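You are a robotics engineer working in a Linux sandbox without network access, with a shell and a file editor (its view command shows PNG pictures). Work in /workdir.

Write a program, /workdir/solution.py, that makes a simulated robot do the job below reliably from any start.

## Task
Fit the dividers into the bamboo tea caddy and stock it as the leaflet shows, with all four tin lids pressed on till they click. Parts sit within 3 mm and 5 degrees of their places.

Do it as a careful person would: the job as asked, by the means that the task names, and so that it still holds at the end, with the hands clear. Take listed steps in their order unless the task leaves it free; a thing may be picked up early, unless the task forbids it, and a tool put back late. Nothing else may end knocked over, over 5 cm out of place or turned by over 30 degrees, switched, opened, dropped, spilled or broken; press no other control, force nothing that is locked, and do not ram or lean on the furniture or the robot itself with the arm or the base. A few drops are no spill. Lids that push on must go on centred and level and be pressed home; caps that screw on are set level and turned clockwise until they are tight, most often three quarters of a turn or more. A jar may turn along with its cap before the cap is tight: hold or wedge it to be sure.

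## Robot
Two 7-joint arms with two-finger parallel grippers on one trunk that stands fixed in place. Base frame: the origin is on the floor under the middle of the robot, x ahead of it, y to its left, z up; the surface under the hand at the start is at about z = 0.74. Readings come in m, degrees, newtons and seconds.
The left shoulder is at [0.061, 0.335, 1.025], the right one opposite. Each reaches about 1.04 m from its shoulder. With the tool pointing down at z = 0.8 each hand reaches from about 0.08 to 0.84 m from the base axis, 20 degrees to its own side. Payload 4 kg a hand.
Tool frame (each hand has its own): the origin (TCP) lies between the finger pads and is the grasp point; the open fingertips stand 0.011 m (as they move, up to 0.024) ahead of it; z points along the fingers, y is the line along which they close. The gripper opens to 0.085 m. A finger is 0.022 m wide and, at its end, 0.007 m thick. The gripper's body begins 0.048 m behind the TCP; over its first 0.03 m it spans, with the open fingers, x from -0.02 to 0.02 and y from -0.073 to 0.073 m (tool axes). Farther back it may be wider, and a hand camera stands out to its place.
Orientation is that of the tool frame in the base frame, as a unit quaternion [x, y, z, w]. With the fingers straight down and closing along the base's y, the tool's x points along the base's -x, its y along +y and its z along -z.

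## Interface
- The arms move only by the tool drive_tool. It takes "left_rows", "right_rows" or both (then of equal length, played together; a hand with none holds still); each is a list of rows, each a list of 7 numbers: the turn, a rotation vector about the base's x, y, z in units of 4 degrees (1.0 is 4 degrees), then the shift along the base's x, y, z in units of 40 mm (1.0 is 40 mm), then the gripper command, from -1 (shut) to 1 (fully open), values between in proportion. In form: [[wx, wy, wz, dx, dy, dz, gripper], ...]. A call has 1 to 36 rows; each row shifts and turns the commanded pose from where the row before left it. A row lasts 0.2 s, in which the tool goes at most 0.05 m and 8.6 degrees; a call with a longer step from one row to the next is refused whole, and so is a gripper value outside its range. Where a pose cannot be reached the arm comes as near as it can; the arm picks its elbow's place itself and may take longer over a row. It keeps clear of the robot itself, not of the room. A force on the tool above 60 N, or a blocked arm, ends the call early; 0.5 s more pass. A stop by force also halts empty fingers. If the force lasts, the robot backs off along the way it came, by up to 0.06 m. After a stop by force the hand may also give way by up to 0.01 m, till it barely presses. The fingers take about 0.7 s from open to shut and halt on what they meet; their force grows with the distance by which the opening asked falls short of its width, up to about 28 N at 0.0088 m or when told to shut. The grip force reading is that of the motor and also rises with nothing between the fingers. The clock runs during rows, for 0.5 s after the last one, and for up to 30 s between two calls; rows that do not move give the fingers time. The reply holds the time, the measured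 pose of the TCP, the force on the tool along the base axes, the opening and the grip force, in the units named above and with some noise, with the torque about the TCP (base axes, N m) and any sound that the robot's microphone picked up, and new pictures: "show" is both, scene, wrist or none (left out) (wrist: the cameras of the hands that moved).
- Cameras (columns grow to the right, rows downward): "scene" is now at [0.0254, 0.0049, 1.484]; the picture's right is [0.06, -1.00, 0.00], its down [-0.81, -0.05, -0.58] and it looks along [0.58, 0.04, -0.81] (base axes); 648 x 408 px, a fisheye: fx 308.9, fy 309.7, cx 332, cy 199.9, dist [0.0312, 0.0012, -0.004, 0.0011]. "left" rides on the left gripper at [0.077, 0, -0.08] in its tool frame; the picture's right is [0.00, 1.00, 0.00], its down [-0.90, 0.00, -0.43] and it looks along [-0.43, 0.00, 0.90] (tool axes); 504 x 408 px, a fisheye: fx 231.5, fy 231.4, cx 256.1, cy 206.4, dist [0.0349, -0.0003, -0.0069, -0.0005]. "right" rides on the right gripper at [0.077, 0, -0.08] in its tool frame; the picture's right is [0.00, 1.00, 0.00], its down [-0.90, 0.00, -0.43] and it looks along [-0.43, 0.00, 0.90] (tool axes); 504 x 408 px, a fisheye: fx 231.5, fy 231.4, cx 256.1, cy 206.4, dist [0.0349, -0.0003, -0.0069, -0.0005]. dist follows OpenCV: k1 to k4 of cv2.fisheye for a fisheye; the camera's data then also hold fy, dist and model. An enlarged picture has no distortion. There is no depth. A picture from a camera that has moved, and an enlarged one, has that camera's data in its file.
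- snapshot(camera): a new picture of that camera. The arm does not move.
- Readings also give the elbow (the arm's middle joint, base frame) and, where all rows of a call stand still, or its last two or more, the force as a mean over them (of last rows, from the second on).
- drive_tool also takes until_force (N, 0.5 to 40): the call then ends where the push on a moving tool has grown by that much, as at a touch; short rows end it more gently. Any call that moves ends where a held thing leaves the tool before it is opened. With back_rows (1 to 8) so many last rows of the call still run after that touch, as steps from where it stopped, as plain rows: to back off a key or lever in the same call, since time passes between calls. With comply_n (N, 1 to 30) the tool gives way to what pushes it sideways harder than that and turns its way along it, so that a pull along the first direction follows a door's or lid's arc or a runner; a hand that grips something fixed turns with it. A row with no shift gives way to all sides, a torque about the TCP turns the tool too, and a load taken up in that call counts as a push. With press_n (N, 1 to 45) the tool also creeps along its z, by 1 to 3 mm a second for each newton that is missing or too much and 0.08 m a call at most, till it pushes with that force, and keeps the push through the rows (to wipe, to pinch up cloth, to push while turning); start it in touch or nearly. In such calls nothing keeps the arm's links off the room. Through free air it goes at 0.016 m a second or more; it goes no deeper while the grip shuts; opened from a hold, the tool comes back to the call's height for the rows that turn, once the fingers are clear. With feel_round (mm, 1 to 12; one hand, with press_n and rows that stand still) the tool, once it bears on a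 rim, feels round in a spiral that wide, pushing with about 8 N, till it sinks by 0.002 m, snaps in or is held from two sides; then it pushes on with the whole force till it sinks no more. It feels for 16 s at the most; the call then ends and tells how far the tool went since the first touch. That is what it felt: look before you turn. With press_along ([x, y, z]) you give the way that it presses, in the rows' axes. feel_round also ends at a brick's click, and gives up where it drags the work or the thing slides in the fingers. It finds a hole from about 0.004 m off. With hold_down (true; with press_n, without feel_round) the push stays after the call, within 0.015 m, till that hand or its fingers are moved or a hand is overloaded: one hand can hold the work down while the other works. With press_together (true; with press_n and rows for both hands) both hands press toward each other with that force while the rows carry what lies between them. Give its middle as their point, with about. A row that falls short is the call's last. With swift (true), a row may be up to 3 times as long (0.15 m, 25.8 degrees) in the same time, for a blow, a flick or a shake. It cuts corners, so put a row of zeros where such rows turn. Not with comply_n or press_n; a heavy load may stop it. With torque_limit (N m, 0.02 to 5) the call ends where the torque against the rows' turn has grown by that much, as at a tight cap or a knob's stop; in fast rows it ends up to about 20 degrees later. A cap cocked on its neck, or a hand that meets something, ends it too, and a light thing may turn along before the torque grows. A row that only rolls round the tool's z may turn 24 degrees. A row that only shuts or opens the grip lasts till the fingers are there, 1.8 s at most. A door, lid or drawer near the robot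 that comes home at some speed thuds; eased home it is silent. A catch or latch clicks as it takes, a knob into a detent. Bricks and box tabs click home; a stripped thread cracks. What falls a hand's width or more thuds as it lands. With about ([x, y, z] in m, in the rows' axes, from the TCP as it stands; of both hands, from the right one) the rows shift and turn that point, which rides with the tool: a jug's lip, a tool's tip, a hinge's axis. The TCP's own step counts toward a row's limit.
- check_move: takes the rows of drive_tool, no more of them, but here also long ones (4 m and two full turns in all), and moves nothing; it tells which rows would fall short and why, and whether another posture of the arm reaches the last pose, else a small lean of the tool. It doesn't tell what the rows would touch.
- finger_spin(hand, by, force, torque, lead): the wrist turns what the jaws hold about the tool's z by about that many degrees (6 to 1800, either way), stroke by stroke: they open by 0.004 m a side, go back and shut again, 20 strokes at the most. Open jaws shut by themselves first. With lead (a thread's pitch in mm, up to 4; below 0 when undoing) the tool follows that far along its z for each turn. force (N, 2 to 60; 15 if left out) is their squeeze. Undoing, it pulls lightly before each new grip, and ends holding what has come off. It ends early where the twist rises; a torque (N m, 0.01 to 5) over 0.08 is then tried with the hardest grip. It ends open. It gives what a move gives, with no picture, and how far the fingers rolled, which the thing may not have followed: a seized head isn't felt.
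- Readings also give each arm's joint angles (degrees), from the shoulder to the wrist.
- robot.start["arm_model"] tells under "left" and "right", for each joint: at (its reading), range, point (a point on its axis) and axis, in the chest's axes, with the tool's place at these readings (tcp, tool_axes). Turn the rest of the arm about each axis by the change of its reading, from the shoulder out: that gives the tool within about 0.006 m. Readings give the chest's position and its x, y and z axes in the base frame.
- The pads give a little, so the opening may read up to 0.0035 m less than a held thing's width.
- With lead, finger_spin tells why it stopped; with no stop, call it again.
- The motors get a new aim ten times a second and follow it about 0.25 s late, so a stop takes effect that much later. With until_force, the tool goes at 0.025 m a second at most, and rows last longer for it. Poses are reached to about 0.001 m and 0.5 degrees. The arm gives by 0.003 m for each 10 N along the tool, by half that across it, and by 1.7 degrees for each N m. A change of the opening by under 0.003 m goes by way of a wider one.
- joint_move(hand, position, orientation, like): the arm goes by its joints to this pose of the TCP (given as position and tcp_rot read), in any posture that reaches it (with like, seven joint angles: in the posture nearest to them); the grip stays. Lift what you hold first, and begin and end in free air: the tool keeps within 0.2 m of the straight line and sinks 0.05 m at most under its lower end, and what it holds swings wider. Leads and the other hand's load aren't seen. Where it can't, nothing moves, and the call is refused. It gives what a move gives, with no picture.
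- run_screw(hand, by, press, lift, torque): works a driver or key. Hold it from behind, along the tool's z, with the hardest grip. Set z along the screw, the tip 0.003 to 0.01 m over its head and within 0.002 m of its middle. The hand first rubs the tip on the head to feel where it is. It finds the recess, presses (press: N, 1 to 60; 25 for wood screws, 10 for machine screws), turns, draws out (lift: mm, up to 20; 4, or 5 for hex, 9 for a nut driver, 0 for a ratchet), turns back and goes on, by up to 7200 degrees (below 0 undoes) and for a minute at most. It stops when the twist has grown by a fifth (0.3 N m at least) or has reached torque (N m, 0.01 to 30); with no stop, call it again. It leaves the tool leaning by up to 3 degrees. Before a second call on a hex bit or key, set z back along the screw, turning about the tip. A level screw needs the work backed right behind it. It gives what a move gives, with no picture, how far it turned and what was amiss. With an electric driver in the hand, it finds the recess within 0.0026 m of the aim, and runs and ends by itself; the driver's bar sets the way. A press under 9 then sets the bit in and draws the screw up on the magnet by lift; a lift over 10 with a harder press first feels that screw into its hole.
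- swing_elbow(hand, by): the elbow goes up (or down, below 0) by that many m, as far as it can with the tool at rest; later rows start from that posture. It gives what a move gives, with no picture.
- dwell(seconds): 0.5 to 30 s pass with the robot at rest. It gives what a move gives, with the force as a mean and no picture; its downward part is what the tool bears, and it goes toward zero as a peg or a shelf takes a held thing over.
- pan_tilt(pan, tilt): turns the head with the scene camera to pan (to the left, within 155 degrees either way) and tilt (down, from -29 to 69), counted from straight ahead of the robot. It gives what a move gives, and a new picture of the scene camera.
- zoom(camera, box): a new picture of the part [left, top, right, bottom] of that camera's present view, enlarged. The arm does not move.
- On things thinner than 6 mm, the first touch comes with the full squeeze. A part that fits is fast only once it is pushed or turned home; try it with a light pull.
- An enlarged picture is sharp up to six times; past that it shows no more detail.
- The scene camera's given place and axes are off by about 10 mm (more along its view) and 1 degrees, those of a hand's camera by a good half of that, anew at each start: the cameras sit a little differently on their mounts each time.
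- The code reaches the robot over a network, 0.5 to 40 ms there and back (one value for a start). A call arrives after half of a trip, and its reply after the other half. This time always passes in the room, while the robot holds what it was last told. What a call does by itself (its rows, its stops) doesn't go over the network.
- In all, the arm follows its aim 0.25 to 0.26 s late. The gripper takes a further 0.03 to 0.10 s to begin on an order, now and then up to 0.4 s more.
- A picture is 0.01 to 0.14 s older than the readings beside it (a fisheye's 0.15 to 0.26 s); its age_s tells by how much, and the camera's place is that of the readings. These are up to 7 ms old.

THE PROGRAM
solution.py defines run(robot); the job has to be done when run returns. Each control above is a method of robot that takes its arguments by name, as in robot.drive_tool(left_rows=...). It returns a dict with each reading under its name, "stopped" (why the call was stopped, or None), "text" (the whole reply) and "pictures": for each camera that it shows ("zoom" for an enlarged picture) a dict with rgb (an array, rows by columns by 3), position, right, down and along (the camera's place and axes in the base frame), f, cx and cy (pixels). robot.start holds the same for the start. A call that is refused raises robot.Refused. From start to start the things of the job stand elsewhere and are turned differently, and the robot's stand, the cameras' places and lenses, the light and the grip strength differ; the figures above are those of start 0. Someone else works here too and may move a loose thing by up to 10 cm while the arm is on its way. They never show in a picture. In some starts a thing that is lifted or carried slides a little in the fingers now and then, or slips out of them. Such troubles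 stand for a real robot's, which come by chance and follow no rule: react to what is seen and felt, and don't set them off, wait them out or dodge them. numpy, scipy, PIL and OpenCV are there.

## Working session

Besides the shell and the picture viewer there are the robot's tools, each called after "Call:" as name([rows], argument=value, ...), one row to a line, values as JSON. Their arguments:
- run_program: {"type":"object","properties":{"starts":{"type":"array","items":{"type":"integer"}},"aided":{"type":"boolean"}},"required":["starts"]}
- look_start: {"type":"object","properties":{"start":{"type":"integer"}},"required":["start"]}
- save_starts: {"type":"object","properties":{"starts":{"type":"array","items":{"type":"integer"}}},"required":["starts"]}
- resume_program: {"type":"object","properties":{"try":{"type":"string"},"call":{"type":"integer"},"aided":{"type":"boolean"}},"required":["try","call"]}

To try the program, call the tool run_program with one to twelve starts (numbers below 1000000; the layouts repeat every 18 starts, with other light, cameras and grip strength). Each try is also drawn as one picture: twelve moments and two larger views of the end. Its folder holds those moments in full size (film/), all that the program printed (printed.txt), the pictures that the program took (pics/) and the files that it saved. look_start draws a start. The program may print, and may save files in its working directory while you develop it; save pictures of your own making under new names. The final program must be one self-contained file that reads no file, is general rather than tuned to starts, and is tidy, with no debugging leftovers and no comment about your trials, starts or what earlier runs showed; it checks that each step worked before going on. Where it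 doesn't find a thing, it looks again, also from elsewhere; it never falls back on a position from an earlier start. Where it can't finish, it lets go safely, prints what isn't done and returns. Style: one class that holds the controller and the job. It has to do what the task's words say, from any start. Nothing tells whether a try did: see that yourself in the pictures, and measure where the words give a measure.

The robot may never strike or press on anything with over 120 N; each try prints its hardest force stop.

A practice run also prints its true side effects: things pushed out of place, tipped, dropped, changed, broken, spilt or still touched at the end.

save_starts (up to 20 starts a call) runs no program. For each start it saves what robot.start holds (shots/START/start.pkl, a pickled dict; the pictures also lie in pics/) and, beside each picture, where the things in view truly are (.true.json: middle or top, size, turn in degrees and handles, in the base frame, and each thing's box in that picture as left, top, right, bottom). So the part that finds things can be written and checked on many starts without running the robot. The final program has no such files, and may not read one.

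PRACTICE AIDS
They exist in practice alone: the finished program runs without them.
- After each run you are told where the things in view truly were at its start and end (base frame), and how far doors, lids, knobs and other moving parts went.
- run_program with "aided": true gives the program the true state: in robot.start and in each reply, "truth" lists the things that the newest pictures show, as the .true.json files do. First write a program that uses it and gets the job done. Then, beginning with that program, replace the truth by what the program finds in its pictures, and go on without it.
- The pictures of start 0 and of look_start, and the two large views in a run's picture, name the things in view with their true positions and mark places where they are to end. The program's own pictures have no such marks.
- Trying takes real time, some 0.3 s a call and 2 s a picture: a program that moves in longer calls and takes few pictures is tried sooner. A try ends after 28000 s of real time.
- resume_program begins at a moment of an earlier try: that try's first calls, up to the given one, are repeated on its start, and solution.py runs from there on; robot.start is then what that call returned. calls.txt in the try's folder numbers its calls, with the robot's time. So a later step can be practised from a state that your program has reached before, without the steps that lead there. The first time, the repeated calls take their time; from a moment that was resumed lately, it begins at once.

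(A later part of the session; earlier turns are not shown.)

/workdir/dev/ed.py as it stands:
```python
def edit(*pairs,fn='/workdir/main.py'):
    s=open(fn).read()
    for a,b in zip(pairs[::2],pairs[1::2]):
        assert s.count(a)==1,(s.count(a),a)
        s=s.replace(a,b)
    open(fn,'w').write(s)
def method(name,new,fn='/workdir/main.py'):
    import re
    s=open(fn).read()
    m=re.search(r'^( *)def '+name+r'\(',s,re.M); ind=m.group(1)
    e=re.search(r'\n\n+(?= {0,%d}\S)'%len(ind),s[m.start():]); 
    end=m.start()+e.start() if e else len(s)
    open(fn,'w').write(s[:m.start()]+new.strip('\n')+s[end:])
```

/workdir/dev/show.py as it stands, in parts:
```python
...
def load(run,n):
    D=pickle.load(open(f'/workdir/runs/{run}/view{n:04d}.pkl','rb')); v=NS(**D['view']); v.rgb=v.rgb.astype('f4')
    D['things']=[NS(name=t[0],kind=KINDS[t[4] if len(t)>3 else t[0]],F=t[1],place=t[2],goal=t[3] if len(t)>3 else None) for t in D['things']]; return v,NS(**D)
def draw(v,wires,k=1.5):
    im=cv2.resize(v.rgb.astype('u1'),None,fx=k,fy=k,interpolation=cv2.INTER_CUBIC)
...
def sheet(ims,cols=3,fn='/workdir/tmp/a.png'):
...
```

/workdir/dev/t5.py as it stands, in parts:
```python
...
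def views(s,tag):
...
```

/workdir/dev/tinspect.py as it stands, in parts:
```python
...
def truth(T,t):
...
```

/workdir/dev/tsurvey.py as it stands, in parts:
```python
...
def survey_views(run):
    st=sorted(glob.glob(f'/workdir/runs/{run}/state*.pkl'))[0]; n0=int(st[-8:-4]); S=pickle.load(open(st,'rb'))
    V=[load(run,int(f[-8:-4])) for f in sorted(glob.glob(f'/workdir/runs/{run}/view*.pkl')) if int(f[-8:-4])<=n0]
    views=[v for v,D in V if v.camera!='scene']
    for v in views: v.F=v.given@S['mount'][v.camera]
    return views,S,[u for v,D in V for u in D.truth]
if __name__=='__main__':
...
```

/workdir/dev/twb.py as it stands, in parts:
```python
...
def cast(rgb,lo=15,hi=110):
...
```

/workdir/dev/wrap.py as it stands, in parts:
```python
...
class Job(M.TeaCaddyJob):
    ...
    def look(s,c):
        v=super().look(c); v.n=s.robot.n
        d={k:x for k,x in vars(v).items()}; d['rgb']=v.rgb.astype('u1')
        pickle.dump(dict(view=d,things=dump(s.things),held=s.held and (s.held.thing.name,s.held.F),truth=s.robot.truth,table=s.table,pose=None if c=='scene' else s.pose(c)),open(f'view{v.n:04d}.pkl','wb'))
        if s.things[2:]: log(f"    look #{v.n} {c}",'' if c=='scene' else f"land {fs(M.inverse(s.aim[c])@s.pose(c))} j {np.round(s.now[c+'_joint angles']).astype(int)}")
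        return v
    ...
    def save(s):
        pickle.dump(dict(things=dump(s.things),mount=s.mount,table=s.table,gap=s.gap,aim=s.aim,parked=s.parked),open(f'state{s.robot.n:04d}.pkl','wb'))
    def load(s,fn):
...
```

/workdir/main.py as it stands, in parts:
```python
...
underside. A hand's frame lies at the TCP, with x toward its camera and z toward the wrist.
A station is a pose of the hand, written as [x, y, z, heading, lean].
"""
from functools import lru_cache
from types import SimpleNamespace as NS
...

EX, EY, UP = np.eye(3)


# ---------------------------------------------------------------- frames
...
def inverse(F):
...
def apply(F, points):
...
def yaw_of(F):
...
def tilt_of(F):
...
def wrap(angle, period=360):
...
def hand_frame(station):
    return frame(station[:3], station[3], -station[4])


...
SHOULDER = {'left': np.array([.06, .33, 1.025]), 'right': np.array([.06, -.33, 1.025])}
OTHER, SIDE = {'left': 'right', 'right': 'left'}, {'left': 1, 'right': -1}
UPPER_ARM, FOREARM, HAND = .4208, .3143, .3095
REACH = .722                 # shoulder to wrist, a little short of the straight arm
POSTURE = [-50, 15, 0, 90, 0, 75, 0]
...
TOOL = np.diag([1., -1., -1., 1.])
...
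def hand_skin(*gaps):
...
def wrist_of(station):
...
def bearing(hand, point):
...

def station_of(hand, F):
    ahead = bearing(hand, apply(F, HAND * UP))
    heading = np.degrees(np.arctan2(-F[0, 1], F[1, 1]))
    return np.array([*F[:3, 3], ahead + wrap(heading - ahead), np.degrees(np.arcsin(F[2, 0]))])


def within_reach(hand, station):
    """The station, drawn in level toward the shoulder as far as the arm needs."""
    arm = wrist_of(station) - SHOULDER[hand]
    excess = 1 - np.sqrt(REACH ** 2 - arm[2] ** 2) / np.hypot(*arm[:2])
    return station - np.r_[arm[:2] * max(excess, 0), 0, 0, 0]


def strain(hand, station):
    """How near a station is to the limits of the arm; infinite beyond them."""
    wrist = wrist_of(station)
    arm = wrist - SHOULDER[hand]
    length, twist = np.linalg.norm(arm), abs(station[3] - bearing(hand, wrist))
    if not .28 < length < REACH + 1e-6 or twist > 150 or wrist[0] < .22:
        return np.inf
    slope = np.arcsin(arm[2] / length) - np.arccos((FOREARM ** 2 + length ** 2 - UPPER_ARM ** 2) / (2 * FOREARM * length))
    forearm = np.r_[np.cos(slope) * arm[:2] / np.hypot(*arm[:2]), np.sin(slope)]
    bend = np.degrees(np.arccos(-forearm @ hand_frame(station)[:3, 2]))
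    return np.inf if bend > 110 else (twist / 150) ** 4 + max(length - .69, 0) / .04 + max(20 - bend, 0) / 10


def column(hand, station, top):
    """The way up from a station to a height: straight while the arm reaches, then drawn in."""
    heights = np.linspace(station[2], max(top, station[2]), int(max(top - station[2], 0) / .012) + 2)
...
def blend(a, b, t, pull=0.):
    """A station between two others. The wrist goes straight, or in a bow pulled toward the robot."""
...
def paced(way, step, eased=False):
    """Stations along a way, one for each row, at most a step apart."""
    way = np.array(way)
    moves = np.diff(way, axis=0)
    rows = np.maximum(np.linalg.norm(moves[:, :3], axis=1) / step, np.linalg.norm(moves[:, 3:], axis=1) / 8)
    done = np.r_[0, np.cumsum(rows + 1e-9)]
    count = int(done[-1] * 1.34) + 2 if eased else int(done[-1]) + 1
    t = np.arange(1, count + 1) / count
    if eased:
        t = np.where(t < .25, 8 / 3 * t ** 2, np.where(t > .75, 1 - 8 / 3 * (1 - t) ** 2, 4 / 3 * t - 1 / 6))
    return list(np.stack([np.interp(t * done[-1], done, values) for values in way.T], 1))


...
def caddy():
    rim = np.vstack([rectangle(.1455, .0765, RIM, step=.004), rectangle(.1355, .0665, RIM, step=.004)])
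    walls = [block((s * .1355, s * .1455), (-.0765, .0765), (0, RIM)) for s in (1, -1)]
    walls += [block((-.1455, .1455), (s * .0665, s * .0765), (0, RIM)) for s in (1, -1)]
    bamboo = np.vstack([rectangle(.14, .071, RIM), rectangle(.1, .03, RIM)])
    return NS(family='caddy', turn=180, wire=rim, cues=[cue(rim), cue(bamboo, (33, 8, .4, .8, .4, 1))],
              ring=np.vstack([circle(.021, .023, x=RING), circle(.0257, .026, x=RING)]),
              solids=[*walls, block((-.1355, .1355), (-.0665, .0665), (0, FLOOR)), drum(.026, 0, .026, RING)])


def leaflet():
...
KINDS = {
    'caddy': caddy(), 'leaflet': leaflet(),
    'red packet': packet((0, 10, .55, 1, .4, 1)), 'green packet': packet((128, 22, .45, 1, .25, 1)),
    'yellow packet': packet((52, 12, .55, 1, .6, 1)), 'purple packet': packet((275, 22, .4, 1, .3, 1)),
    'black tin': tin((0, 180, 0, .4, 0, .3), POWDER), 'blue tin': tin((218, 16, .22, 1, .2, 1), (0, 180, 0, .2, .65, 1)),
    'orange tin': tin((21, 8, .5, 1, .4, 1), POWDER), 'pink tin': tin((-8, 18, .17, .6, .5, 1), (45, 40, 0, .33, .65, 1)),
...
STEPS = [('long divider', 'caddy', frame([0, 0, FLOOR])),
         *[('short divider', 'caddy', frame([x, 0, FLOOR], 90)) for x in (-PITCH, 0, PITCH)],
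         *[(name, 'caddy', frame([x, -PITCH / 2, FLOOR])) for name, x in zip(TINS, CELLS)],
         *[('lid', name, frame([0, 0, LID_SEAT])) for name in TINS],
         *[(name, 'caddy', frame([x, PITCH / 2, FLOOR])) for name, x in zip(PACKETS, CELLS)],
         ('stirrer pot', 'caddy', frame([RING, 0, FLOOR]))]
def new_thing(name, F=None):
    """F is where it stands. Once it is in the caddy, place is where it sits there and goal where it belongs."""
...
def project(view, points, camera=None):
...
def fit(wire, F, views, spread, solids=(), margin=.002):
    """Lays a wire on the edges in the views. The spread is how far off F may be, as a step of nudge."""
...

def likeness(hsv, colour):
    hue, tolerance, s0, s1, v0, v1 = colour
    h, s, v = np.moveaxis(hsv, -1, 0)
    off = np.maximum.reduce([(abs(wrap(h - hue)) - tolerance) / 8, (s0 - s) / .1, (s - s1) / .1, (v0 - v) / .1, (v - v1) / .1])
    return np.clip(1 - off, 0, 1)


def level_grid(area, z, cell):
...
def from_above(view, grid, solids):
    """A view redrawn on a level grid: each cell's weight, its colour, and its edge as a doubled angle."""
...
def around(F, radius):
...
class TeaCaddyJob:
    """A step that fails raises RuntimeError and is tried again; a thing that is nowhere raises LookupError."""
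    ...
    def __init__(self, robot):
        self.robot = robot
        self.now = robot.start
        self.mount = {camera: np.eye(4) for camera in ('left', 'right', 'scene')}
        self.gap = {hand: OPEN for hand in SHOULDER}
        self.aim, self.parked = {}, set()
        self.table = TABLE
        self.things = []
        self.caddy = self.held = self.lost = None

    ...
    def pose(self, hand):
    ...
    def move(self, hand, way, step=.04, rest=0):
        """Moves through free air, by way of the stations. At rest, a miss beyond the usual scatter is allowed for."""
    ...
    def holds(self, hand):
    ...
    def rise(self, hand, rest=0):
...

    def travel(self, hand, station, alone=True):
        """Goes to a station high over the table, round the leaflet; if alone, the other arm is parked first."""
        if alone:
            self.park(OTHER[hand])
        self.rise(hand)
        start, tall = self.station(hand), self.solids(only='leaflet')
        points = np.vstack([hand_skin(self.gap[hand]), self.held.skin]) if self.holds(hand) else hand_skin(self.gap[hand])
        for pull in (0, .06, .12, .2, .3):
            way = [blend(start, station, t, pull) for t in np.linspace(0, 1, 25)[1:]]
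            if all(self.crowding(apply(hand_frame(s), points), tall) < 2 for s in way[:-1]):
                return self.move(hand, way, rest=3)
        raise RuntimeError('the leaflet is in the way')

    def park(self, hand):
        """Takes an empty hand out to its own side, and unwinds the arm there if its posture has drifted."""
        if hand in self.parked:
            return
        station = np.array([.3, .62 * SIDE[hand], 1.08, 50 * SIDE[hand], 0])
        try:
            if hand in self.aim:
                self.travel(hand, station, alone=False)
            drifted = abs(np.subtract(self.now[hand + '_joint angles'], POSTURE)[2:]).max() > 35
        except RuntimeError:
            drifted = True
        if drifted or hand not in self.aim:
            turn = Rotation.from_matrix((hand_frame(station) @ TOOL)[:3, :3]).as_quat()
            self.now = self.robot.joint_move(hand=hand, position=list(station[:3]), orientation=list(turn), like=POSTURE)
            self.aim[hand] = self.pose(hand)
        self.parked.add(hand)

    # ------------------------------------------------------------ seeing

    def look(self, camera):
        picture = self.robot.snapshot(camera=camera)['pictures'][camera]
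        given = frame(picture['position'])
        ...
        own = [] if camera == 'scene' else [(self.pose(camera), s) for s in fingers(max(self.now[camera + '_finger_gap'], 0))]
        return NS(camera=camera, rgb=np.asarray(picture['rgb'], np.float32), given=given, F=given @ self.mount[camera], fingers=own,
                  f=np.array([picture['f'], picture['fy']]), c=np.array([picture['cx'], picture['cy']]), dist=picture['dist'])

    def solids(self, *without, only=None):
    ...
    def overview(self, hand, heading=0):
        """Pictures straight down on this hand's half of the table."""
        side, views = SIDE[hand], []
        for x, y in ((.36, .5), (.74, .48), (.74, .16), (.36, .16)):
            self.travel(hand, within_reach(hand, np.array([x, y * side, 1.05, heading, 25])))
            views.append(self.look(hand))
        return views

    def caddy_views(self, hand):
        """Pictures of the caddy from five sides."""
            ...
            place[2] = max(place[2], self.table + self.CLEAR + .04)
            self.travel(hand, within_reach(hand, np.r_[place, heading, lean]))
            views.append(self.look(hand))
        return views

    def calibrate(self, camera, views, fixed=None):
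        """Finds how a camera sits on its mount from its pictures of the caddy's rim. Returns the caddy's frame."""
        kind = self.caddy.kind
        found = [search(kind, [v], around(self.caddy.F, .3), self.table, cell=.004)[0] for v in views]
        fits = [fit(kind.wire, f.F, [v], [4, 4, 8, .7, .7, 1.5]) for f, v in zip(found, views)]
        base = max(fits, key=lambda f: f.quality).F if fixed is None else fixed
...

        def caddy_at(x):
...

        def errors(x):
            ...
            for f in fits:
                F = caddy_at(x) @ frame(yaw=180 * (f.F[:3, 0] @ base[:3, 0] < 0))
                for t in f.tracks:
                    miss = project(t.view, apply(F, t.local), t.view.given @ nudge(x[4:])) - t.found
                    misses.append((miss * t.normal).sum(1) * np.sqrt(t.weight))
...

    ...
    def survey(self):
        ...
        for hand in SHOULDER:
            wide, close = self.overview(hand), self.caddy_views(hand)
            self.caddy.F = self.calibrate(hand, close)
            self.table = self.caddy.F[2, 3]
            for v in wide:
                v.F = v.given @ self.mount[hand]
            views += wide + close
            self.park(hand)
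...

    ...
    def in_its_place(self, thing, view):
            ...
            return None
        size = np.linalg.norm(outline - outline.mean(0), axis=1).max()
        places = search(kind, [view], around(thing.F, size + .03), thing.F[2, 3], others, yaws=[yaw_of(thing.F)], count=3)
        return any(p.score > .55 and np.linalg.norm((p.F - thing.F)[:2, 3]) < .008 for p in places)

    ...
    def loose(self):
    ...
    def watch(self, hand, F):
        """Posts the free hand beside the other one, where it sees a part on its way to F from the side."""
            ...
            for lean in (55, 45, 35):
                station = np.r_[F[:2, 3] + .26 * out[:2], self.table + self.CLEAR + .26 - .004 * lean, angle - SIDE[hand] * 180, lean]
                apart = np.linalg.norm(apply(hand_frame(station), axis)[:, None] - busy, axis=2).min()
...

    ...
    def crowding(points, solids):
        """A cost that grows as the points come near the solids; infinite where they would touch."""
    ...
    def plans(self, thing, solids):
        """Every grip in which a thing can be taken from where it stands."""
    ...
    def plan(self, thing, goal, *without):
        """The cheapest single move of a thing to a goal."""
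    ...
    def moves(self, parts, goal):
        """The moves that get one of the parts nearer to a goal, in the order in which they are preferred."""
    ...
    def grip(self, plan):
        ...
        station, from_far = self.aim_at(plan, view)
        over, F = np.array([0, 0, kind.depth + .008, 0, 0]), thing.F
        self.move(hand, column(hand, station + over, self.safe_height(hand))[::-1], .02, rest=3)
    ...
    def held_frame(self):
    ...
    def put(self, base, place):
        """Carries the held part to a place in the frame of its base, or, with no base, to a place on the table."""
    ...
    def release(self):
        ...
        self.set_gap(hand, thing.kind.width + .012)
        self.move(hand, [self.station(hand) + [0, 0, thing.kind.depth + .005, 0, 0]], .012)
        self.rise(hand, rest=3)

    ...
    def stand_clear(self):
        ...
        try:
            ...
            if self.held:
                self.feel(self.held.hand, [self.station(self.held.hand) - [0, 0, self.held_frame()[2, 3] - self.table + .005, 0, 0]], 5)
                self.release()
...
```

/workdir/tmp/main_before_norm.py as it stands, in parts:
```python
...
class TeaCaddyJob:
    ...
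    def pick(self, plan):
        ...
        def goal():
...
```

```bash
cd /workdir && cp main.py tmp/main_017.py
python3 - <<'E'
import sys,re; sys.path.insert(0,'dev')
from ed import *
method('frame','''
def frame(position=(0, 0, 0), yaw=0., pitch=0., roll=0.):
    (cy, cp, cr), (sy, sp, sr) = (f(np.radians([yaw, pitch, roll])) for f in (np.cos, np.sin))
    x, y, z = position
    return np.array([[cy * cp, cy * sp * sr - sy * cr, cy * sp * cr + sy * sr, x],
                     [sy * cp, sy * sp * sr + cy * cr, sy * sp * cr - cy * sr, y],
                     [-sp, cp * sr, cp * cr, z], [0, 0, 0, 1]])
''')
edit("return frame(station[:3], station[3], -station[4])","return frame(station[:3], station[3], -station[4], station[5])",
"[x, y, z, heading, lean].","[x, y, z, heading, lean, roll].",
"EX, EY, UP = np.eye(3)\n","EX, EY, UP = np.eye(3)\nLIFT = np.eye(6)[2]\n",
"np.r_[arm[:2] * max(excess, 0), 0, 0, 0]","np.r_[arm[:2] * max(excess, 0), 0, 0, 0, 0]",
"np.linalg.norm(moves[:, 3:], axis=1) / 8)","(np.hypot(moves[:, 3], moves[:, 4]) + abs(moves[:, 5])) / 8)",
"50 * SIDE[hand], 0])","50 * SIDE[hand], 0, 0])",
"1.05, heading, 25])","1.05, heading, 25, 0])",
"np.r_[place, heading, lean]","np.r_[place, heading, lean, 0]",
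"angle - SIDE[hand] * 180, lean]","angle - SIDE[hand] * 180, lean, 0]",
"np.array([0, 0, kind.depth + .008, 0, 0])","(kind.depth + .008) * LIFT",
"[0, 0, self.held_frame()[2, 3] - self.table + .005, 0, 0]","(self.held_frame()[2, 3] - self.table + .005) * LIFT",
"[0, 0, thing.kind.depth + .005, 0, 0]","(thing.kind.depth + .005) * LIFT")
s=open('main.py').read(); s=re.sub(r'\[0, 0, ([\w.]+), 0, 0\]',r'\1 * LIFT',s); open('main.py','w').write(s)
method('station_of','''
def station_of(hand, F):
    ahead = bearing(hand, apply(F, HAND * UP))
    lean, roll = np.degrees([np.arcsin(np.clip(F[2, 0], -1, 1)), np.arctan2(F[2, 1], F[2, 2])])
    return np.array([*F[:3, 3], ahead + wrap(yaw_of(F) - ahead), lean, roll])
''')
method('strain','''
def strain(hand, station):
    """How near a station is to the limits of the arm; infinite beyond them. The hand has to droop from the forearm."""
    wrist = wrist_of(station)
    arm = wrist - SHOULDER[hand]
    length, twist = np.linalg.norm(arm), abs(station[3] - bearing(hand, wrist))
    if not .28 < length < REACH + 1e-6 or twist > 150 or wrist[0] < .22:
        return np.inf
    slope = np.arcsin(arm[2] / length) - np.arccos((FOREARM ** 2 + length ** 2 - UPPER_ARM ** 2) / (2 * FOREARM * length))
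    forearm = frame(yaw=bearing(hand, wrist), pitch=-np.degrees(slope))
    back, _, droop = np.degrees(np.arcsin(hand_frame(station)[:3, 2] @ forearm[:3, :3] * (1 - 1e-9)))
    if back > 20 or droop < 8:
        return np.inf
    return (twist / 150) ** 4 + max(length - .69, .38 - length, 0) / .04 + max(25 - droop, 0) / 10
''')
method('search','''
def evidence(cues, views, area, z, solids, cell):
    """Yields each cue with a level map of what speaks for it in all the views. What none of them shows counts one half."""
    for height in {c.wire[0, 0, 2] for c in cues}:
        level = [c for c in cues if c.wire[0, 0, 2] == height]
        grid, total, sums = level_grid(area, z + height, cell), 1e-4, [0.] * len(level)
        for view in views:
            seen = from_above(view, grid, solids)
            total = total + seen.weight
            for i, c in enumerate(level):
                sums[i] += seen.weight * (c.sign * (likeness(seen.hsv, c.colour)[..., None] - .5) if c.colour else seen.edge)
        for c, summed in zip(level, sums):
            yield c, .5 + summed / total if c.colour else np.dstack([.5e-4 / total, summed / total])


def search(kind, views, area, z, solids=(), cell=.002, yaws=None, count=1):
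    """The likeliest places of a kind of thing in an area, best first."""
    maps = list(evidence(kind.cues, views, area, z, list(solids), cell))
    size = max(np.hypot(*c.wire[:, 0, :2].T).max() for c in kind.cues)
    r, best, best_yaw = int(size / cell) + 2, 0., 0.
    for yaw in np.arange(0, max(kind.turn, 1), np.degrees(1.5 * cell / size)) if yaws is None else yaws:
        score = 1.
        for c, layers in maps:
            at = np.round(apply(frame(yaw=yaw), c.wire[:, 0]) / cell).astype(int) + r
            tx, ty, _ = apply(frame(yaw=yaw), c.wire[:, 1]).T
            match = 0.
            for layer, value in zip(cv2.split(layers), (1., ty * ty - tx * tx, -2 * tx * ty)):
                kernel = np.zeros((2 * r + 1, 2 * r + 1), np.float32)
                np.add.at(kernel, (at[:, 1], at[:, 0]), value / len(at))
                match = match + cv2.filter2D(layer, -1, kernel, borderType=cv2.BORDER_CONSTANT)
            score = score * np.maximum(match, 0)
        best, best_yaw = np.maximum(best, score), np.where(score > best, yaw, best_yaw)
    places, grid = [], level_grid(area, z, cell)
    for _ in range(count):
        peak = np.unravel_index(best.argmax(), best.shape)
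        places.append(NS(score=best[peak] ** (1 / len(maps)), F=frame(grid[peak], best_yaw[peak])))
        best[np.linalg.norm(grid - grid[peak], axis=2) < .025] = 0
    return places
''')
edit("def likeness(hsv, colour):",'''def gains_for(views):
    """The gains that undo a camera's exposure and colour cast. Floor and fingers, the dark things, are a warm grey."""
    pixels = np.vstack([v.raw[::2, ::2].reshape(-1, 3) for v in views]).astype(np.float32)
    dark = pixels[(pixels.min(1) > 15) & (pixels.max(1) < 110)]
    return (1.06, 1, .9) / np.median(dark / dark[:, 1:2], axis=0) * 190 / np.percentile(pixels[:, 1], 85)


def develop(view, gains):
    view.rgb = np.minimum(view.raw * gains, 255 * gains.min()).astype(np.float32)
    return view


def likeness(hsv, colour):''',
"""        return NS(camera=camera, rgb=np.asarray(picture['rgb'], np.float32), given=given, F=given @ self.mount[camera], fingers=own,
                  f=np.array([picture['f'], picture['fy']]), c=np.array([picture['cx'], picture['cy']]), dist=picture['dist'])
""","""        view = NS(camera=camera, raw=np.asarray(picture['rgb']), given=given, F=given @ self.mount[camera], fingers=own,
                  f=np.array([picture['f'], picture['fy']]), c=np.array([picture['cx'], picture['cy']]), dist=picture['dist'])
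        return develop(view, self.gains[camera] if camera in self.gains else gains_for([view]))
""",
"        self.aim, self.parked = {}, set()\n","        self.gains, self.aim, self.parked = {}, {}, set()\n",
"""            wide, close = self.overview(hand), self.caddy_views(hand)
""","""            wide = self.overview(hand)
            self.gains[hand] = gains_for(wide)
            close = self.caddy_views(hand)
""",
"""                v.F = v.given @ self.mount[hand]
            views += wide + close""","""                develop(v, self.gains[hand]).F = v.given @ self.mount[hand]
            views += wide + close""",
"(33, 8, .4, .8, .4, 1)","(37, 13, .35, .85, .4, 1)",
"""        found = [search(kind, [v], around(self.caddy.F, .3), self.table, cell=.004)[0] for v in views]
""","""        yaws = yaw_of(self.caddy.F) + np.arange(-8, 9, 2)
        found = [search(kind, [v], around(self.caddy.F, .24), self.table, cell=.004, yaws=yaws)[0] for v in views]
""",
"""                F = caddy_at(x) @ frame(yaw=180 * (f.F[:3, 0] @ base[:3, 0] < 0))
                for t in f.tracks:
                    miss = project(t.view, apply(F, t.local),""","""                for t in f.tracks:
                    miss = project(t.view, apply(caddy_at(x), t.local),""",
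"""        size = np.linalg.norm(outline - outline.mean(0), axis=1).max()
""","""        result = fit(kind.wire, thing.F, [view], [1, 1, 1, 0, 0, 1], others)
        if result.quality > .55 and np.linalg.norm((result.F - thing.F)[:2, 3]) < .005:
            return True
        size = np.linalg.norm(outline - outline.mean(0), axis=1).max()
""")
method('travel','''
    def travel(self, hand, station, alone=True):
        """Goes to a station, from a natural posture if the hand is empty. If alone, the other arm is parked first."""
        if alone:
            self.park(OTHER[hand])
        if not self.holds(hand) and self.wound_up(hand):
            self.park(hand)
        self.cross(hand, station)

    def cross(self, hand, station):
        """Goes to a station high over the table and round the leaflet."""
        self.rise(hand)
        start, tall = self.station(hand), self.solids(only='leaflet')
        points = np.vstack([hand_skin(self.gap[hand]), self.held.skin]) if self.holds(hand) else hand_skin(self.gap[hand])
        for pull in (0, .06, .12, .2, .3):
            way = [blend(start, station, t, pull) for t in np.linspace(0, 1, 25)[1:]]
            if all(self.crowding(apply(hand_frame(s), points), tall) < 2 for s in way[:-1]):
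                return self.move(hand, way, rest=3)
        raise RuntimeError('the leaflet is in the way')

    def wound_up(self, hand, limit=55):
        _, shoulder, upper_arm, _, forearm, wrist, _ = self.now[hand + '_joint angles']
        return abs(upper_arm) > limit or abs(forearm) > limit + 20 or shoulder < -10 or wrist < 5
''')
method('park','''
    def park(self, hand):
        """Takes an empty hand out to its own side, and unwinds the arm there if its posture has drifted."""
        if hand in self.parked:
            return
        station = np.array([.3, .62 * SIDE[hand], 1.08, 50 * SIDE[hand], 0, 0])
        if hand in self.aim:
            with suppress(RuntimeError):
                self.cross(hand, station)
        if hand not in self.aim or self.wound_up(hand, 25) or np.linalg.norm(self.pose(hand)[:3, 3] - station[:3]) > .02:
            for lean in (0, 45, 80):
                F = hand_frame(blend(station, station + [0, 0, 0, 0, lean, 0], 1)) @ frame(yaw=0)
                with suppress(self.robot.Refused):
                    turn = Rotation.from_matrix((F @ TOOL)[:3, :3]).as_quat()
                    self.now = self.robot.joint_move(hand=hand, position=list(F[:3, 3]), orientation=list(turn), like=POSTURE)
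                    break
            self.aim[hand] = self.pose(hand)
            self.move(hand, [station])
        self.parked.add(hand)
''')
edit("from functools import","from contextlib import suppress\nfrom functools import",
"hand_frame(blend(station, station + [0, 0, 0, 0, lean, 0], 1)) @ frame(yaw=0)","hand_frame(station) @ frame(HAND * UP, pitch=-lean) @ frame(-HAND * UP)")
edit("d['rgb']=v.rgb.astype('u1')","d.pop('rgb')","gap=s.gap,","gap=s.gap,gains=s.gains,","table=s.table,pose=","table=s.table,gains=s.gains,pose=",fn='dev/wrap.py')
edit("v=NS(**D['view']); v.rgb=v.rgb.astype('f4')","""v=NS(**D['view'])
    if 'raw' not in D['view']: v.raw=v.rgb; v.rgb=v.rgb.astype('f4')
    else: develop(v,D['gains'][v.camera] if v.camera in D['gains'] else gains_for([v]))""",fn='dev/show.py')
edit("    for v in views: v.F=v.given@S['mount'][v.camera]\n","""    G={c:gains_for([v for v in views if v.camera==c][:4]) for c in SHOULDER}; print(run,{c:g.round(2) for c,g in G.items()})
    for v in views: develop(v,G[v.camera]).F=v.given@S['mount'][v.camera]
""",fn='dev/tsurvey.py')
E
grep -n "LIFT" main.py | wc -l; cat dev/tplan.py; cat > dev/t1.py <<'E'
import sys,glob; sys.path.insert(0,'/workdir/dev')
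from show import *
J=TeaCaddyJob(NS(start={}))
G=gains_for([load('017_start16',n)[0] for n in (7,9,11,13)]); print(G)
V=[develop(load('017_start16',n)[0],G) for n in (15,17,19,21,23)]
v=load('017_start16',5)[0]; develop(v,gains_for([v])); f,=search(KINDS['caddy'],[v],J.TABLE_AREA,.74,cell=.004); print(f.score)
J.caddy=new_thing('caddy',f.F); print(J.calibrate('left',V)); sheet([draw(v,[],.8) for v in V[:3]])
E
/usr/bin/time -f %MkB python3 dev/t1.py
```

```text
10
import sys,time,os; sys.path.insert(0,'/workdir'); os.chdir('/workdir')
from main import *; import truth
class R: start={}
for s in map(int,sys.argv[1:]):
    j=TeaCaddyJob(R); T=truth.truth(s)
    for t in T:
        n=t['name'].split(); name={'bamboo':'caddy','tin':'lid','stirrer':'stirrer pot'}.get(n[0],n[0]+' '+n[-1])
        F=frame([*t['centre'][:2],t['foot_top_z'][0]],t['yaw']+90*(n[0]=='short'))
        if name=='caddy': F=F@frame([-.0285,0,0])
        j.things.append(NS(name=name,kind=KINDS[name],F=F,place=None))
    j.caddy=j.things[0]; out=[]; t0=time.time()
    for name,place in STEPS:
        parts=[t for t in j.loose() if t.name==name]; goal=j.caddy.F@place
        if not parts: t=NS(name=name,kind=KINDS[name],F=goal,place=place); j.things.append(t); continue
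        p=min((j.plan(t,goal) for t in parts),key=lambda p:p.cost)
        if p.cost<np.inf: t=p.thing; out.append(f"{name[:3]}:{p.hand[0]}{p.pick.station[4]:.0f}/{p.cost:.0f}")
        else:
            t=parts[0]; a=any(j.plans(t,j.solids(t))); t.F=goal; b=any(j.plans(t,j.solids(t))); out.append(f"{name[:3]}:"+('STAGE' if a and b else 'NOPICK' if b else 'NOPUT'))
        t.F=goal; t.place=place
    print(s,' '.join(out),round(time.time()-t0))bash: /usr/bin/time: No such file or directory
```

```bash
cd /workdir && python3 dev/t1.py; cat > dev/tplan.py <<'E'
import sys,time,os; sys.path.insert(0,'/workdir'); os.chdir('/workdir')
from main import *; import truth
class J(TeaCaddyJob):
    def travel(s,hand,st,alone=True): s.post=st
    def pose(s,h): return s.P
def world(s):
    j=J(NS(start={})); T=truth.truth(s)
    for t in T:
        n=t['name'].split(); name={'bamboo':'caddy','tin':'lid','stirrer':'stirrer pot'}.get(n[0],n[0]+' '+n[-1])
        F=frame([*t['centre'][:2],t['foot_top_z'][0]],t['yaw']+90*(n[0]=='short'))
        if name=='caddy': F=F@frame([-.0285,0,0])
        j.things.append(new_thing(name,F))
    j.caddy=j.things[0]; return j
if __name__=='__main__':
  for s in map(int,sys.argv[1:]):
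    j=world(s); out=[]; t0=time.time()
    for name,base,place in STEPS:
        parts=[t for t in j.loose() if t.name==name]; goal=next(t for t in j.things if t.name==base).F@place
        if not parts: continue
        p=min((j.plan(t,goal) for t in parts),key=lambda p:p.cost)
        if p.cost<np.inf:
            t=p.thing; j.P=hand_frame(column(p.hand,p.put.station,.95)[-1]); j.held=NS(F=inverse(p.grasp),thing=t); G=goal@frame(yaw=p.put.turn); j.watch(OTHER[p.hand],G); j.held=None
            out.append(f"{name[:2]}:{p.hand[0]}{p.pick.station[4]:.0f}/{p.cost:.0f}w{abs(wrap(j.post[3]-yaw_of(G),180)):.0f}"+('!' if strain(OTHER[p.hand],j.post)>2 else ''))
        else:
            t=parts[0]; a=any(j.plans(t,j.solids(t))); t.F=goal; b=any(j.plans(t,j.solids(t))); out.append(f"{name[:2]}:"+('STAGE' if a and b else 'NOPICK' if b else 'NOPUT'))
        t.F=goal; t.place=place
    print(s,' '.join(out))
E
(python3 dev/tplan.py 0 1 2 3 4 5 6 7 8 > tmp/o1 & python3 dev/tplan.py 9 10 11 12 13 14 15 16 17 > tmp/o2; wait); cat tmp/o1 tmp/o2
```

```text
[0.78420003 0.7480315  0.6892576 ]
0.76881975
[[-0.07863044  0.99690383  0.          0.59419788]
 [-0.99690383 -0.07863044  0.         -0.00392016]
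 [ 0.          0.          1.          0.69181236]
 [ 0.          0.          0.          1.        ]]
0 lo:NOPICK sh:l0/0w89 sh:l0/0w89 sh:l0/0w89 bl:l20/2w86 bl:r20/3w71 or:l10/2w64 pi:l0/2w44 li:r20/3w86 li:r20/3w76 re:l40/5w79 gr:r30/4w51 ye:l0/0w79 pu:r10/1w81 st:l0/0w59!
1 lo:l0/0w84 sh:l0/0w84 sh:l0/0w86 sh:l10/0w86 bl:r20/3w76 bl:r10/2w61 or:r10/2w61 pi:r20/2w81 li:l10/2w79 li:r10/1w81 re:l10/0w84 gr:r30/3w84 ye:l20/2w84 pu:r10/1w86 st:l20/3w66
2 lo:l10/1w86 sh:l0/0w86 sh:NOPICK sh:NOPICK bl:r20/3w86 bl:r20/3w66 or:r20/3w74 pi:r10/2w74 li:l0/1w79 li:l0/1w84 re:l10/0w86 gr:STAGE ye:l20/2w86 pu:r30/3w86 st:r10/0w84
3 lo:l0/0w60 sh:l0/0w90 sh:l0/1w90 sh:l0/1w90 bl:r20/3w70 bl:l0/2w65 or:r10/2w55 pi:r0/2w55 li:l0/1w80 li:r20/2w75 re:l40/5w90 gr:l0/0w90 ye:l0/0w90 pu:r40/4w90 st:l0/0w40
4 lo:l0/0w68 sh:l0/0w88 sh:l0/0w88 sh:l10/0w88 bl:r20/3w72 bl:l10/2w73 or:r10/2w57 pi:r0/2w57 li:l10/1w83 li:r10/1w77 re:r40/5w78 gr:r30/3w88 ye:l10/0w88 pu:r20/1w88 st:l10/1w68!
5 lo:l0/0w88 sh:l0/0w42 sh:l0/0w22 sh:l0/0w28 bl:r0/2w77 bl:r0/2w77 or:r0/2w87 pi:r0/2w87 li:r0/1w47 li:l0/1w53 re:r0/0w38 gr:r10/0w88 ye:l0/0w88 pu:r0/0w88 st:l10/1w83
6 lo:l0/0w53 sh:l0/0w77 sh:l0/0w77 sh:l0/1w87 bl:r0/2w77 bl:r0/2w28 or:r0/2w38 pi:r0/2w38 li:r0/1w77 li:l0/1w83 re:r0/0w77 gr:r0/0w53 ye:l0/0w53 pu:r20/1w63 st:l0/0w43
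7 lo:l0/0w29 sh:l0/0w89 sh:l0/0w89 sh:l0/0w89 bl:l20/2w74 bl:r0/2w46 or:r0/2w46 pi:r0/2w46 li:l0/1w86 li:r0/1w76 re:r20/2w89 gr:r20/2w41 ye:l0/0w59 pu:r20/2w61 st:r0/0w46
8 lo:l0/0w64 sh:l0/0w86 sh:l0/0w86 sh:l0/0w86 bl:l20/2w79 bl:r10/2w51 or:l0/2w49 pi:r0/2w51 li:l0/1w79 li:l0/1w79 re:l0/0w86 gr:l30/3w84 ye:l0/0w84 pu:r10/1w86 st:l10/0w74!
9 lo:l0/0w87 sh:l0/0w33 sh:l0/0w43 sh:l0/0w53 bl:r0/2w68 bl:l0/2w82 or:r0/2w88 pi:l0/2w62 li:l0/1w82 li:l10/1w82 re:r0/0w87 gr:r10/0w87 ye:l0/0w77 pu:r0/0w87 st:l10/1w82
10 lo:l0/0w78 sh:l0/0w88 sh:l0/0w88 sh:l0/0w88 bl:l20/2w83 bl:l0/2w73 or:r30/5w62 pi:r10/2w62 li:l10/1w83 li:r20/2w82 re:r40/9w88 gr:l20/1w88 ye:l30/3w88 pu:r30/3w82 st:l10/0w88
11 lo:l0/0w21 sh:l0/0w89 sh:l0/0w89 sh:l0/0w89 bl:r20/2w64 bl:r0/2w36 or:r0/2w26 pi:r0/2w26 li:l0/1w69 li:l10/1w69 re:r0/0w89 gr:r0/0w21 ye:r10/1w19 pu:r0/0w19 st:l0/0w29
12 lo:l0/0w73 sh:l0/0w87 sh:l0/0w87 sh:l0/0w87 bl:r10/2w88 bl:r20/3w67 or:r0/2w52 pi:r0/2w72 li:l0/1w87 li:r0/1w77 re:r20/2w83 gr:r20/2w87 ye:l10/1w87 pu:r20/2w87 st:r0/0w82
13 lo:l0/0w28 sh:l0/0w88 sh:l0/0w88 sh:l0/0w88 bl:r0/2w47 bl:r0/2w47 or:r0/2w47 pi:r10/2w52 li:r0/1w77 li:l10/1w78 re:r10/1w88 gr:r20/2w42 ye:l0/0w58! pu:r0/0w62 st:r0/0w67
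14 lo:l0/0w86 sh:l0/0w64 sh:l0/2w34 sh:NOPICK bl:r20/3w89 bl:r10/2w89 or:l0/2w84 pi:r0/2w89 li:l0/1w79 li:l10/1w79 re:r10/1w84 gr:r10/0w84 ye:l0/0w86 pu:r10/0w84 st:l0/0w69
15 lo:l0/0w90 sh:l0/0w90 sh:l0/0w90 sh:NOPICK bl:r20/3w70 bl:r20/3w70 or:r10/2w55 pi:r0/2w55 li:l0/1w85 li:l10/1w85 re:r30/4w80 gr:l30/3w90 ye:l10/1w90 pu:l20/2w90 st:l10/1w90
16 lo:l0/0w27 sh:l0/0w87 sh:l0/0w83 sh:l0/0w83 bl:r0/2w88 bl:r0/2w48 or:r0/2w48 pi:r20/2w78 li:r0/1w68 li:r0/1w78 re:r20/1w87 gr:r10/0w43 ye:l10/0w37 pu:r0/0w63 st:l10/1w37
17 lo:l0/0w88 sh:l0/0w88 sh:l0/0w88 sh:l10/0w88 bl:r20/3w88 bl:r40/6w77 or:l0/2w83 pi:r10/2w72 li:l10/1w77 li:r20/2w78 re:r40/5w82 gr:l40/6w88 ye:l20/2w88 pu:r30/3w88 st:NOPICK
```

View /workdir/tmp/a.png

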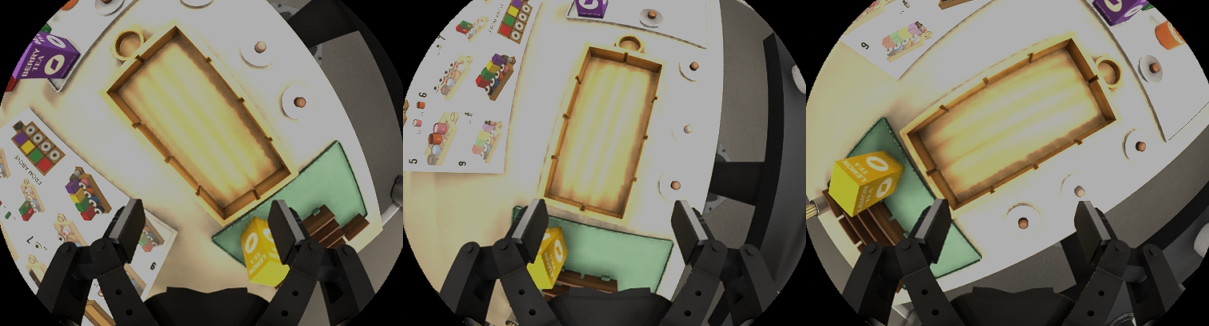

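```bash
cd /workdir && python3 - <<'E'
import sys; sys.path.insert(0,'dev')
from ed import *
edit("255 * gains.min())","255)")
E
cat > dev/t1.py <<'E'
import sys,glob; sys.path.insert(0,'/workdir/dev')
from show import *
import main as M
_f=M.fit; L=[]
def f2(w,F,v,s,*a):
    r=_f(w,F,v,s,*a); print(round(r.quality,2),r.count,F[:3,3].round(3),r.F[:3,3].round(3),round(tilt_of(r.F),1)); L.append(draw(v[0],[(w,r.F,(255,0,0))],1.2)); return r
M.fit=f2
J=TeaCaddyJob(NS(start={}))
G=gains_for([load('017_start16',n)[0] for n in (7,9,11,13)]); print(G)
V=[develop(load('017_start16',n)[0],G) for n in (15,17,19,21,23)]
v=load('017_start16',5)[0]; develop(v,gains_for([v])); f,=search(KINDS['caddy'],[v],J.TABLE_AREA,.74,cell=.004); print(f.score)
J.caddy=new_thing('caddy',f.F)
try: print(J.calibrate('left',V))
except Exception as e: print(e)
print(J.mount['left'].round(4)); sheet(L[:6])
E
python3 dev/t1.py | sed -n '1,12p;23,40p'; grep calib runs/017*/dev.txt | cut -c1-140
```

```text
[0.78420003 0.7480315  0.6892576 ]
0.82598245
0.68 424 [ 0.588 -0.008  0.74 ] [ 0.589 -0.008  0.735] 0.4
0.63 420 [ 0.596 -0.008  0.74 ] [ 0.589 -0.012  0.735] 0.3
0.67 418 [ 0.596 -0.012  0.74 ] [ 0.591 -0.012  0.735] 0.4
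0.66 424 [0.6  0.   0.74] [ 0.594 -0.001  0.735] 1.0
0.72 408 [ 0.6   -0.008  0.74 ] [ 0.595 -0.009  0.735] 0.7
0.64 424 [ 0.592 -0.009  0.738] [ 0.591 -0.008  0.738] 0.4
0.6 420 [ 0.592 -0.009  0.738] [ 0.592 -0.01   0.738] 0.2
0.67 409 [ 0.592 -0.009  0.738] [ 0.591 -0.01   0.738] 0.1
0.61 424 [ 0.592 -0.009  0.738] [ 0.591 -0.012  0.738] 0.5
0.71 404 [ 0.592 -0.009  0.738] [ 0.591 -0.01   0.738] 0.1
0.19 555 [ 0.592 -0.009  0.738] [ 0.593 -0.008  0.74 ] 0.0
0.48 600 [ 0.592 -0.009  0.738] [ 0.592 -0.009  0.738] 0.0
[[-0.03703623  0.99931392  0.          0.59171373]
 [-0.99931392 -0.03703623  0.         -0.00860692]
 [ 0.          0.          1.          0.73841537]
 [ 0.          0.          0.          1.        ]]
[[ 9.998e-01  1.970e-02 -1.700e-03 -1.100e-03]
 [-1.970e-02  9.998e-01  8.100e-03 -2.000e-04]
 [ 1.900e-03 -8.100e-03  1.000e+00 -3.400e-03]
 [ 0.000e+00  0.000e+00  0.000e+00  1.000e+00]]
runs/017_start10/dev.txt:calib left [-3.1 3.6 18.1 | 0.4 -0.3 -0.4] [636.6 179.7 738.9 | -82.2 0.0 0.0]
runs/017_start10/dev.txt:calib right [0.4 1.4 0.4 | -0.3 0.4 0.4] [636.6 180.5 738.9 | -82.0 0.0 0.0]
runs/017_start10/dev.txt:calib scene [1.2 24.4 -2.3 | 0.6 0.5 1.1] [636.6 180.5 738.9 | -82.0 0.0 0.0]
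runs/017_start11/dev.txt:calib left [-0.4 1.7 -13.3 | 1.0 -0.4 -0.4] [501.8 27.1 739.5 | -91.7 0.0 0.0]
runs/017_start11/dev.txt:calib right [-4.1 3.4 11.9 | 0.2 0.3 0.5] [502.4 28.1 739.2 | -91.3 0.0 0.0]
runs/017_start11/dev.txt:calib scene [0.3 -15.2 10.6 | -0.1 0.4 0.2] [502.4 28.1 739.2 | -91.3 0.0 0.0]
runs/017_start12/dev.txt:calib left [1.3 5.9 -10.0 | 0.3 -0.3 0.3] [635.5 37.1 739.4 | -87.0 0.0 0.0]
runs/017_start12/dev.txt:calib right [4.3 1.6 -16.6 | 0.3 -0.0 0.3] [634.9 37.7 738.8 | -87.2 0.0 0.0]
runs/017_start12/dev.txt:calib scene [3.3 -6.2 -4.3 | -0.3 1.2 -0.0] [634.9 37.7 738.8 | -87.2 0.0 0.0]
runs/017_start14/dev.txt:calib left [-2.0 -4.6 -8.1 | 0.3 -0.2 -0.2] [553.9 120.9 739.1 | -176.3 0.0 0.0]
runs/017_start14/dev.txt:calib right [-5.9 2.8 -0.7 | -0.2 -0.3 -0.4] [554.9 121.2 739.2 | -176.0 0.0 0.0]
runs/017_start14/dev.txt:calib scene [18.1 0.6 10.1 | -0.6 -0.6 0.1] [554.9 121.2 739.2 | -176.0 0.0 0.0]
runs/017_start15/dev.txt:calib left [-1.8 3.4 0.8 | 0.6 0.5 0.0] [659.7 88.3 740.1 | -90.2 0.0 0.0]
runs/017_start15/dev.txt:calib right [-2.2 0.6 3.0 | 0.4 -0.2 0.8] [660.0 89.0 738.8 | -90.2 0.0 0.0]
runs/017_start15/dev.txt:calib scene [1.7 -14.5 -23.1 | 0.2 1.3 -0.3] [660.0 89.0 738.8 | -90.2 0.0 0.0]
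runs/017_start18/dev.txt:calib left [-1.4 1.2 -2.9 | -0.0 0.0 -0.1] [618.1 183.4 739.4 | -91.2 0.0 0.0]
runs/017_start18/dev.txt:calib right [-1.0 5.3 -8.6 | -0.0 0.4 -0.4] [618.5 184.3 739.8 | -91.5 0.0 0.0]
runs/017_start18/dev.txt:calib scene [-6.9 16.1 -13.6 | 0.9 0.6 0.2] [618.5 184.3 739.8 | -91.5 0.0 0.0]
runs/017_start3/dev.txt:calib left [6.1 -3.3 10.6 | -0.8 0.0 0.5] [627.3 181.8 739.0 | -89.4 0.0 0.0]
runs/017_start3/dev.txt:calib right [-0.1 1.1 11.5 | -0.5 -0.0 0.7] [628.0 181.3 739.4 | -89.9 0.0 0.0]
runs/017_start3/dev.txt:calib scene [1.7 -9.1 11.6 | -0.7 -1.5 -1.1] [628.0 181.3 739.4 | -89.9 0.0 0.0]
runs/017_start4/dev.txt:calib left [3.8 -4.1 -0.8 | -0.4 0.3 -0.2] [647.7 101.3 738.9 | -91.5 0.0 0.0]
runs/017_start4/dev.txt:calib right [3.0 5.3 -2.9 | -0.0 -0.4 -0.2] [647.7 102.4 738.9 | -92.3 0.0 0.0]
runs/017_start4/dev.txt:calib scene [-7.1 -1.4 -1.8 | -0.2 0.6 -0.8] [647.7 102.4 738.9 | -92.3 0.0 0.0]
runs/017_start5/dev.txt:calib left [0.0 3.3 -11.0 | -0.2 0.2 -0.2] [503.0 -4.7 739.1 | -1.3 0.0 0.0]
runs/017_start5/dev.txt:calib right [2.4 -0.4 3.9 | -0.4 -0.1 -0.1] [502.2 -4.1 739.8 | -2.1 0.0 0.0]
runs/017_start5/dev.txt:calib scene [9.3 0.5 -14.7 | -0.1 -0.2 0.1] [502.2 -4.1 739.8 | -2.1 0.0 0.0]
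runs/017_start8/dev.txt:calib left [1.2 4.1 2.9 | -0.1 0.7 -0.6] [620.4 137.0 739.6 | -85.9 0.0 0.0]
runs/017_start8/dev.txt:calib right [0.5 2.4 4.6 | -0.4 0.7 0.1] [620.3 136.3 739.1 | -85.8 0.0 0.0]
runs/017_start8/dev.txt:calib scene [-10.2 -17.6 13.4 | -0.4 -0.0 -0.0] [620.3 136.3 739.1 | -85.8 0.0 0.0]
runs/017_start9/dev.txt:calib left [-5.8 -1.6 0.2 | 0.2 0.3 0.3] [498.0 41.8 738.7 | 166.2 0.0 0.0]
runs/017_start9/dev.txt:calib right [3.2 2.1 4.8 | 0.2 0.2 -0.2] [498.1 42.2 739.2 | 166.6 0.0 0.0]
runs/017_start9/dev.txt:calib scene [0.6 -8.3 8.2 | 0.2 -0.5 -0.8] [498.1 42.2 739.2 | 166.6 0.0 0.0]
```

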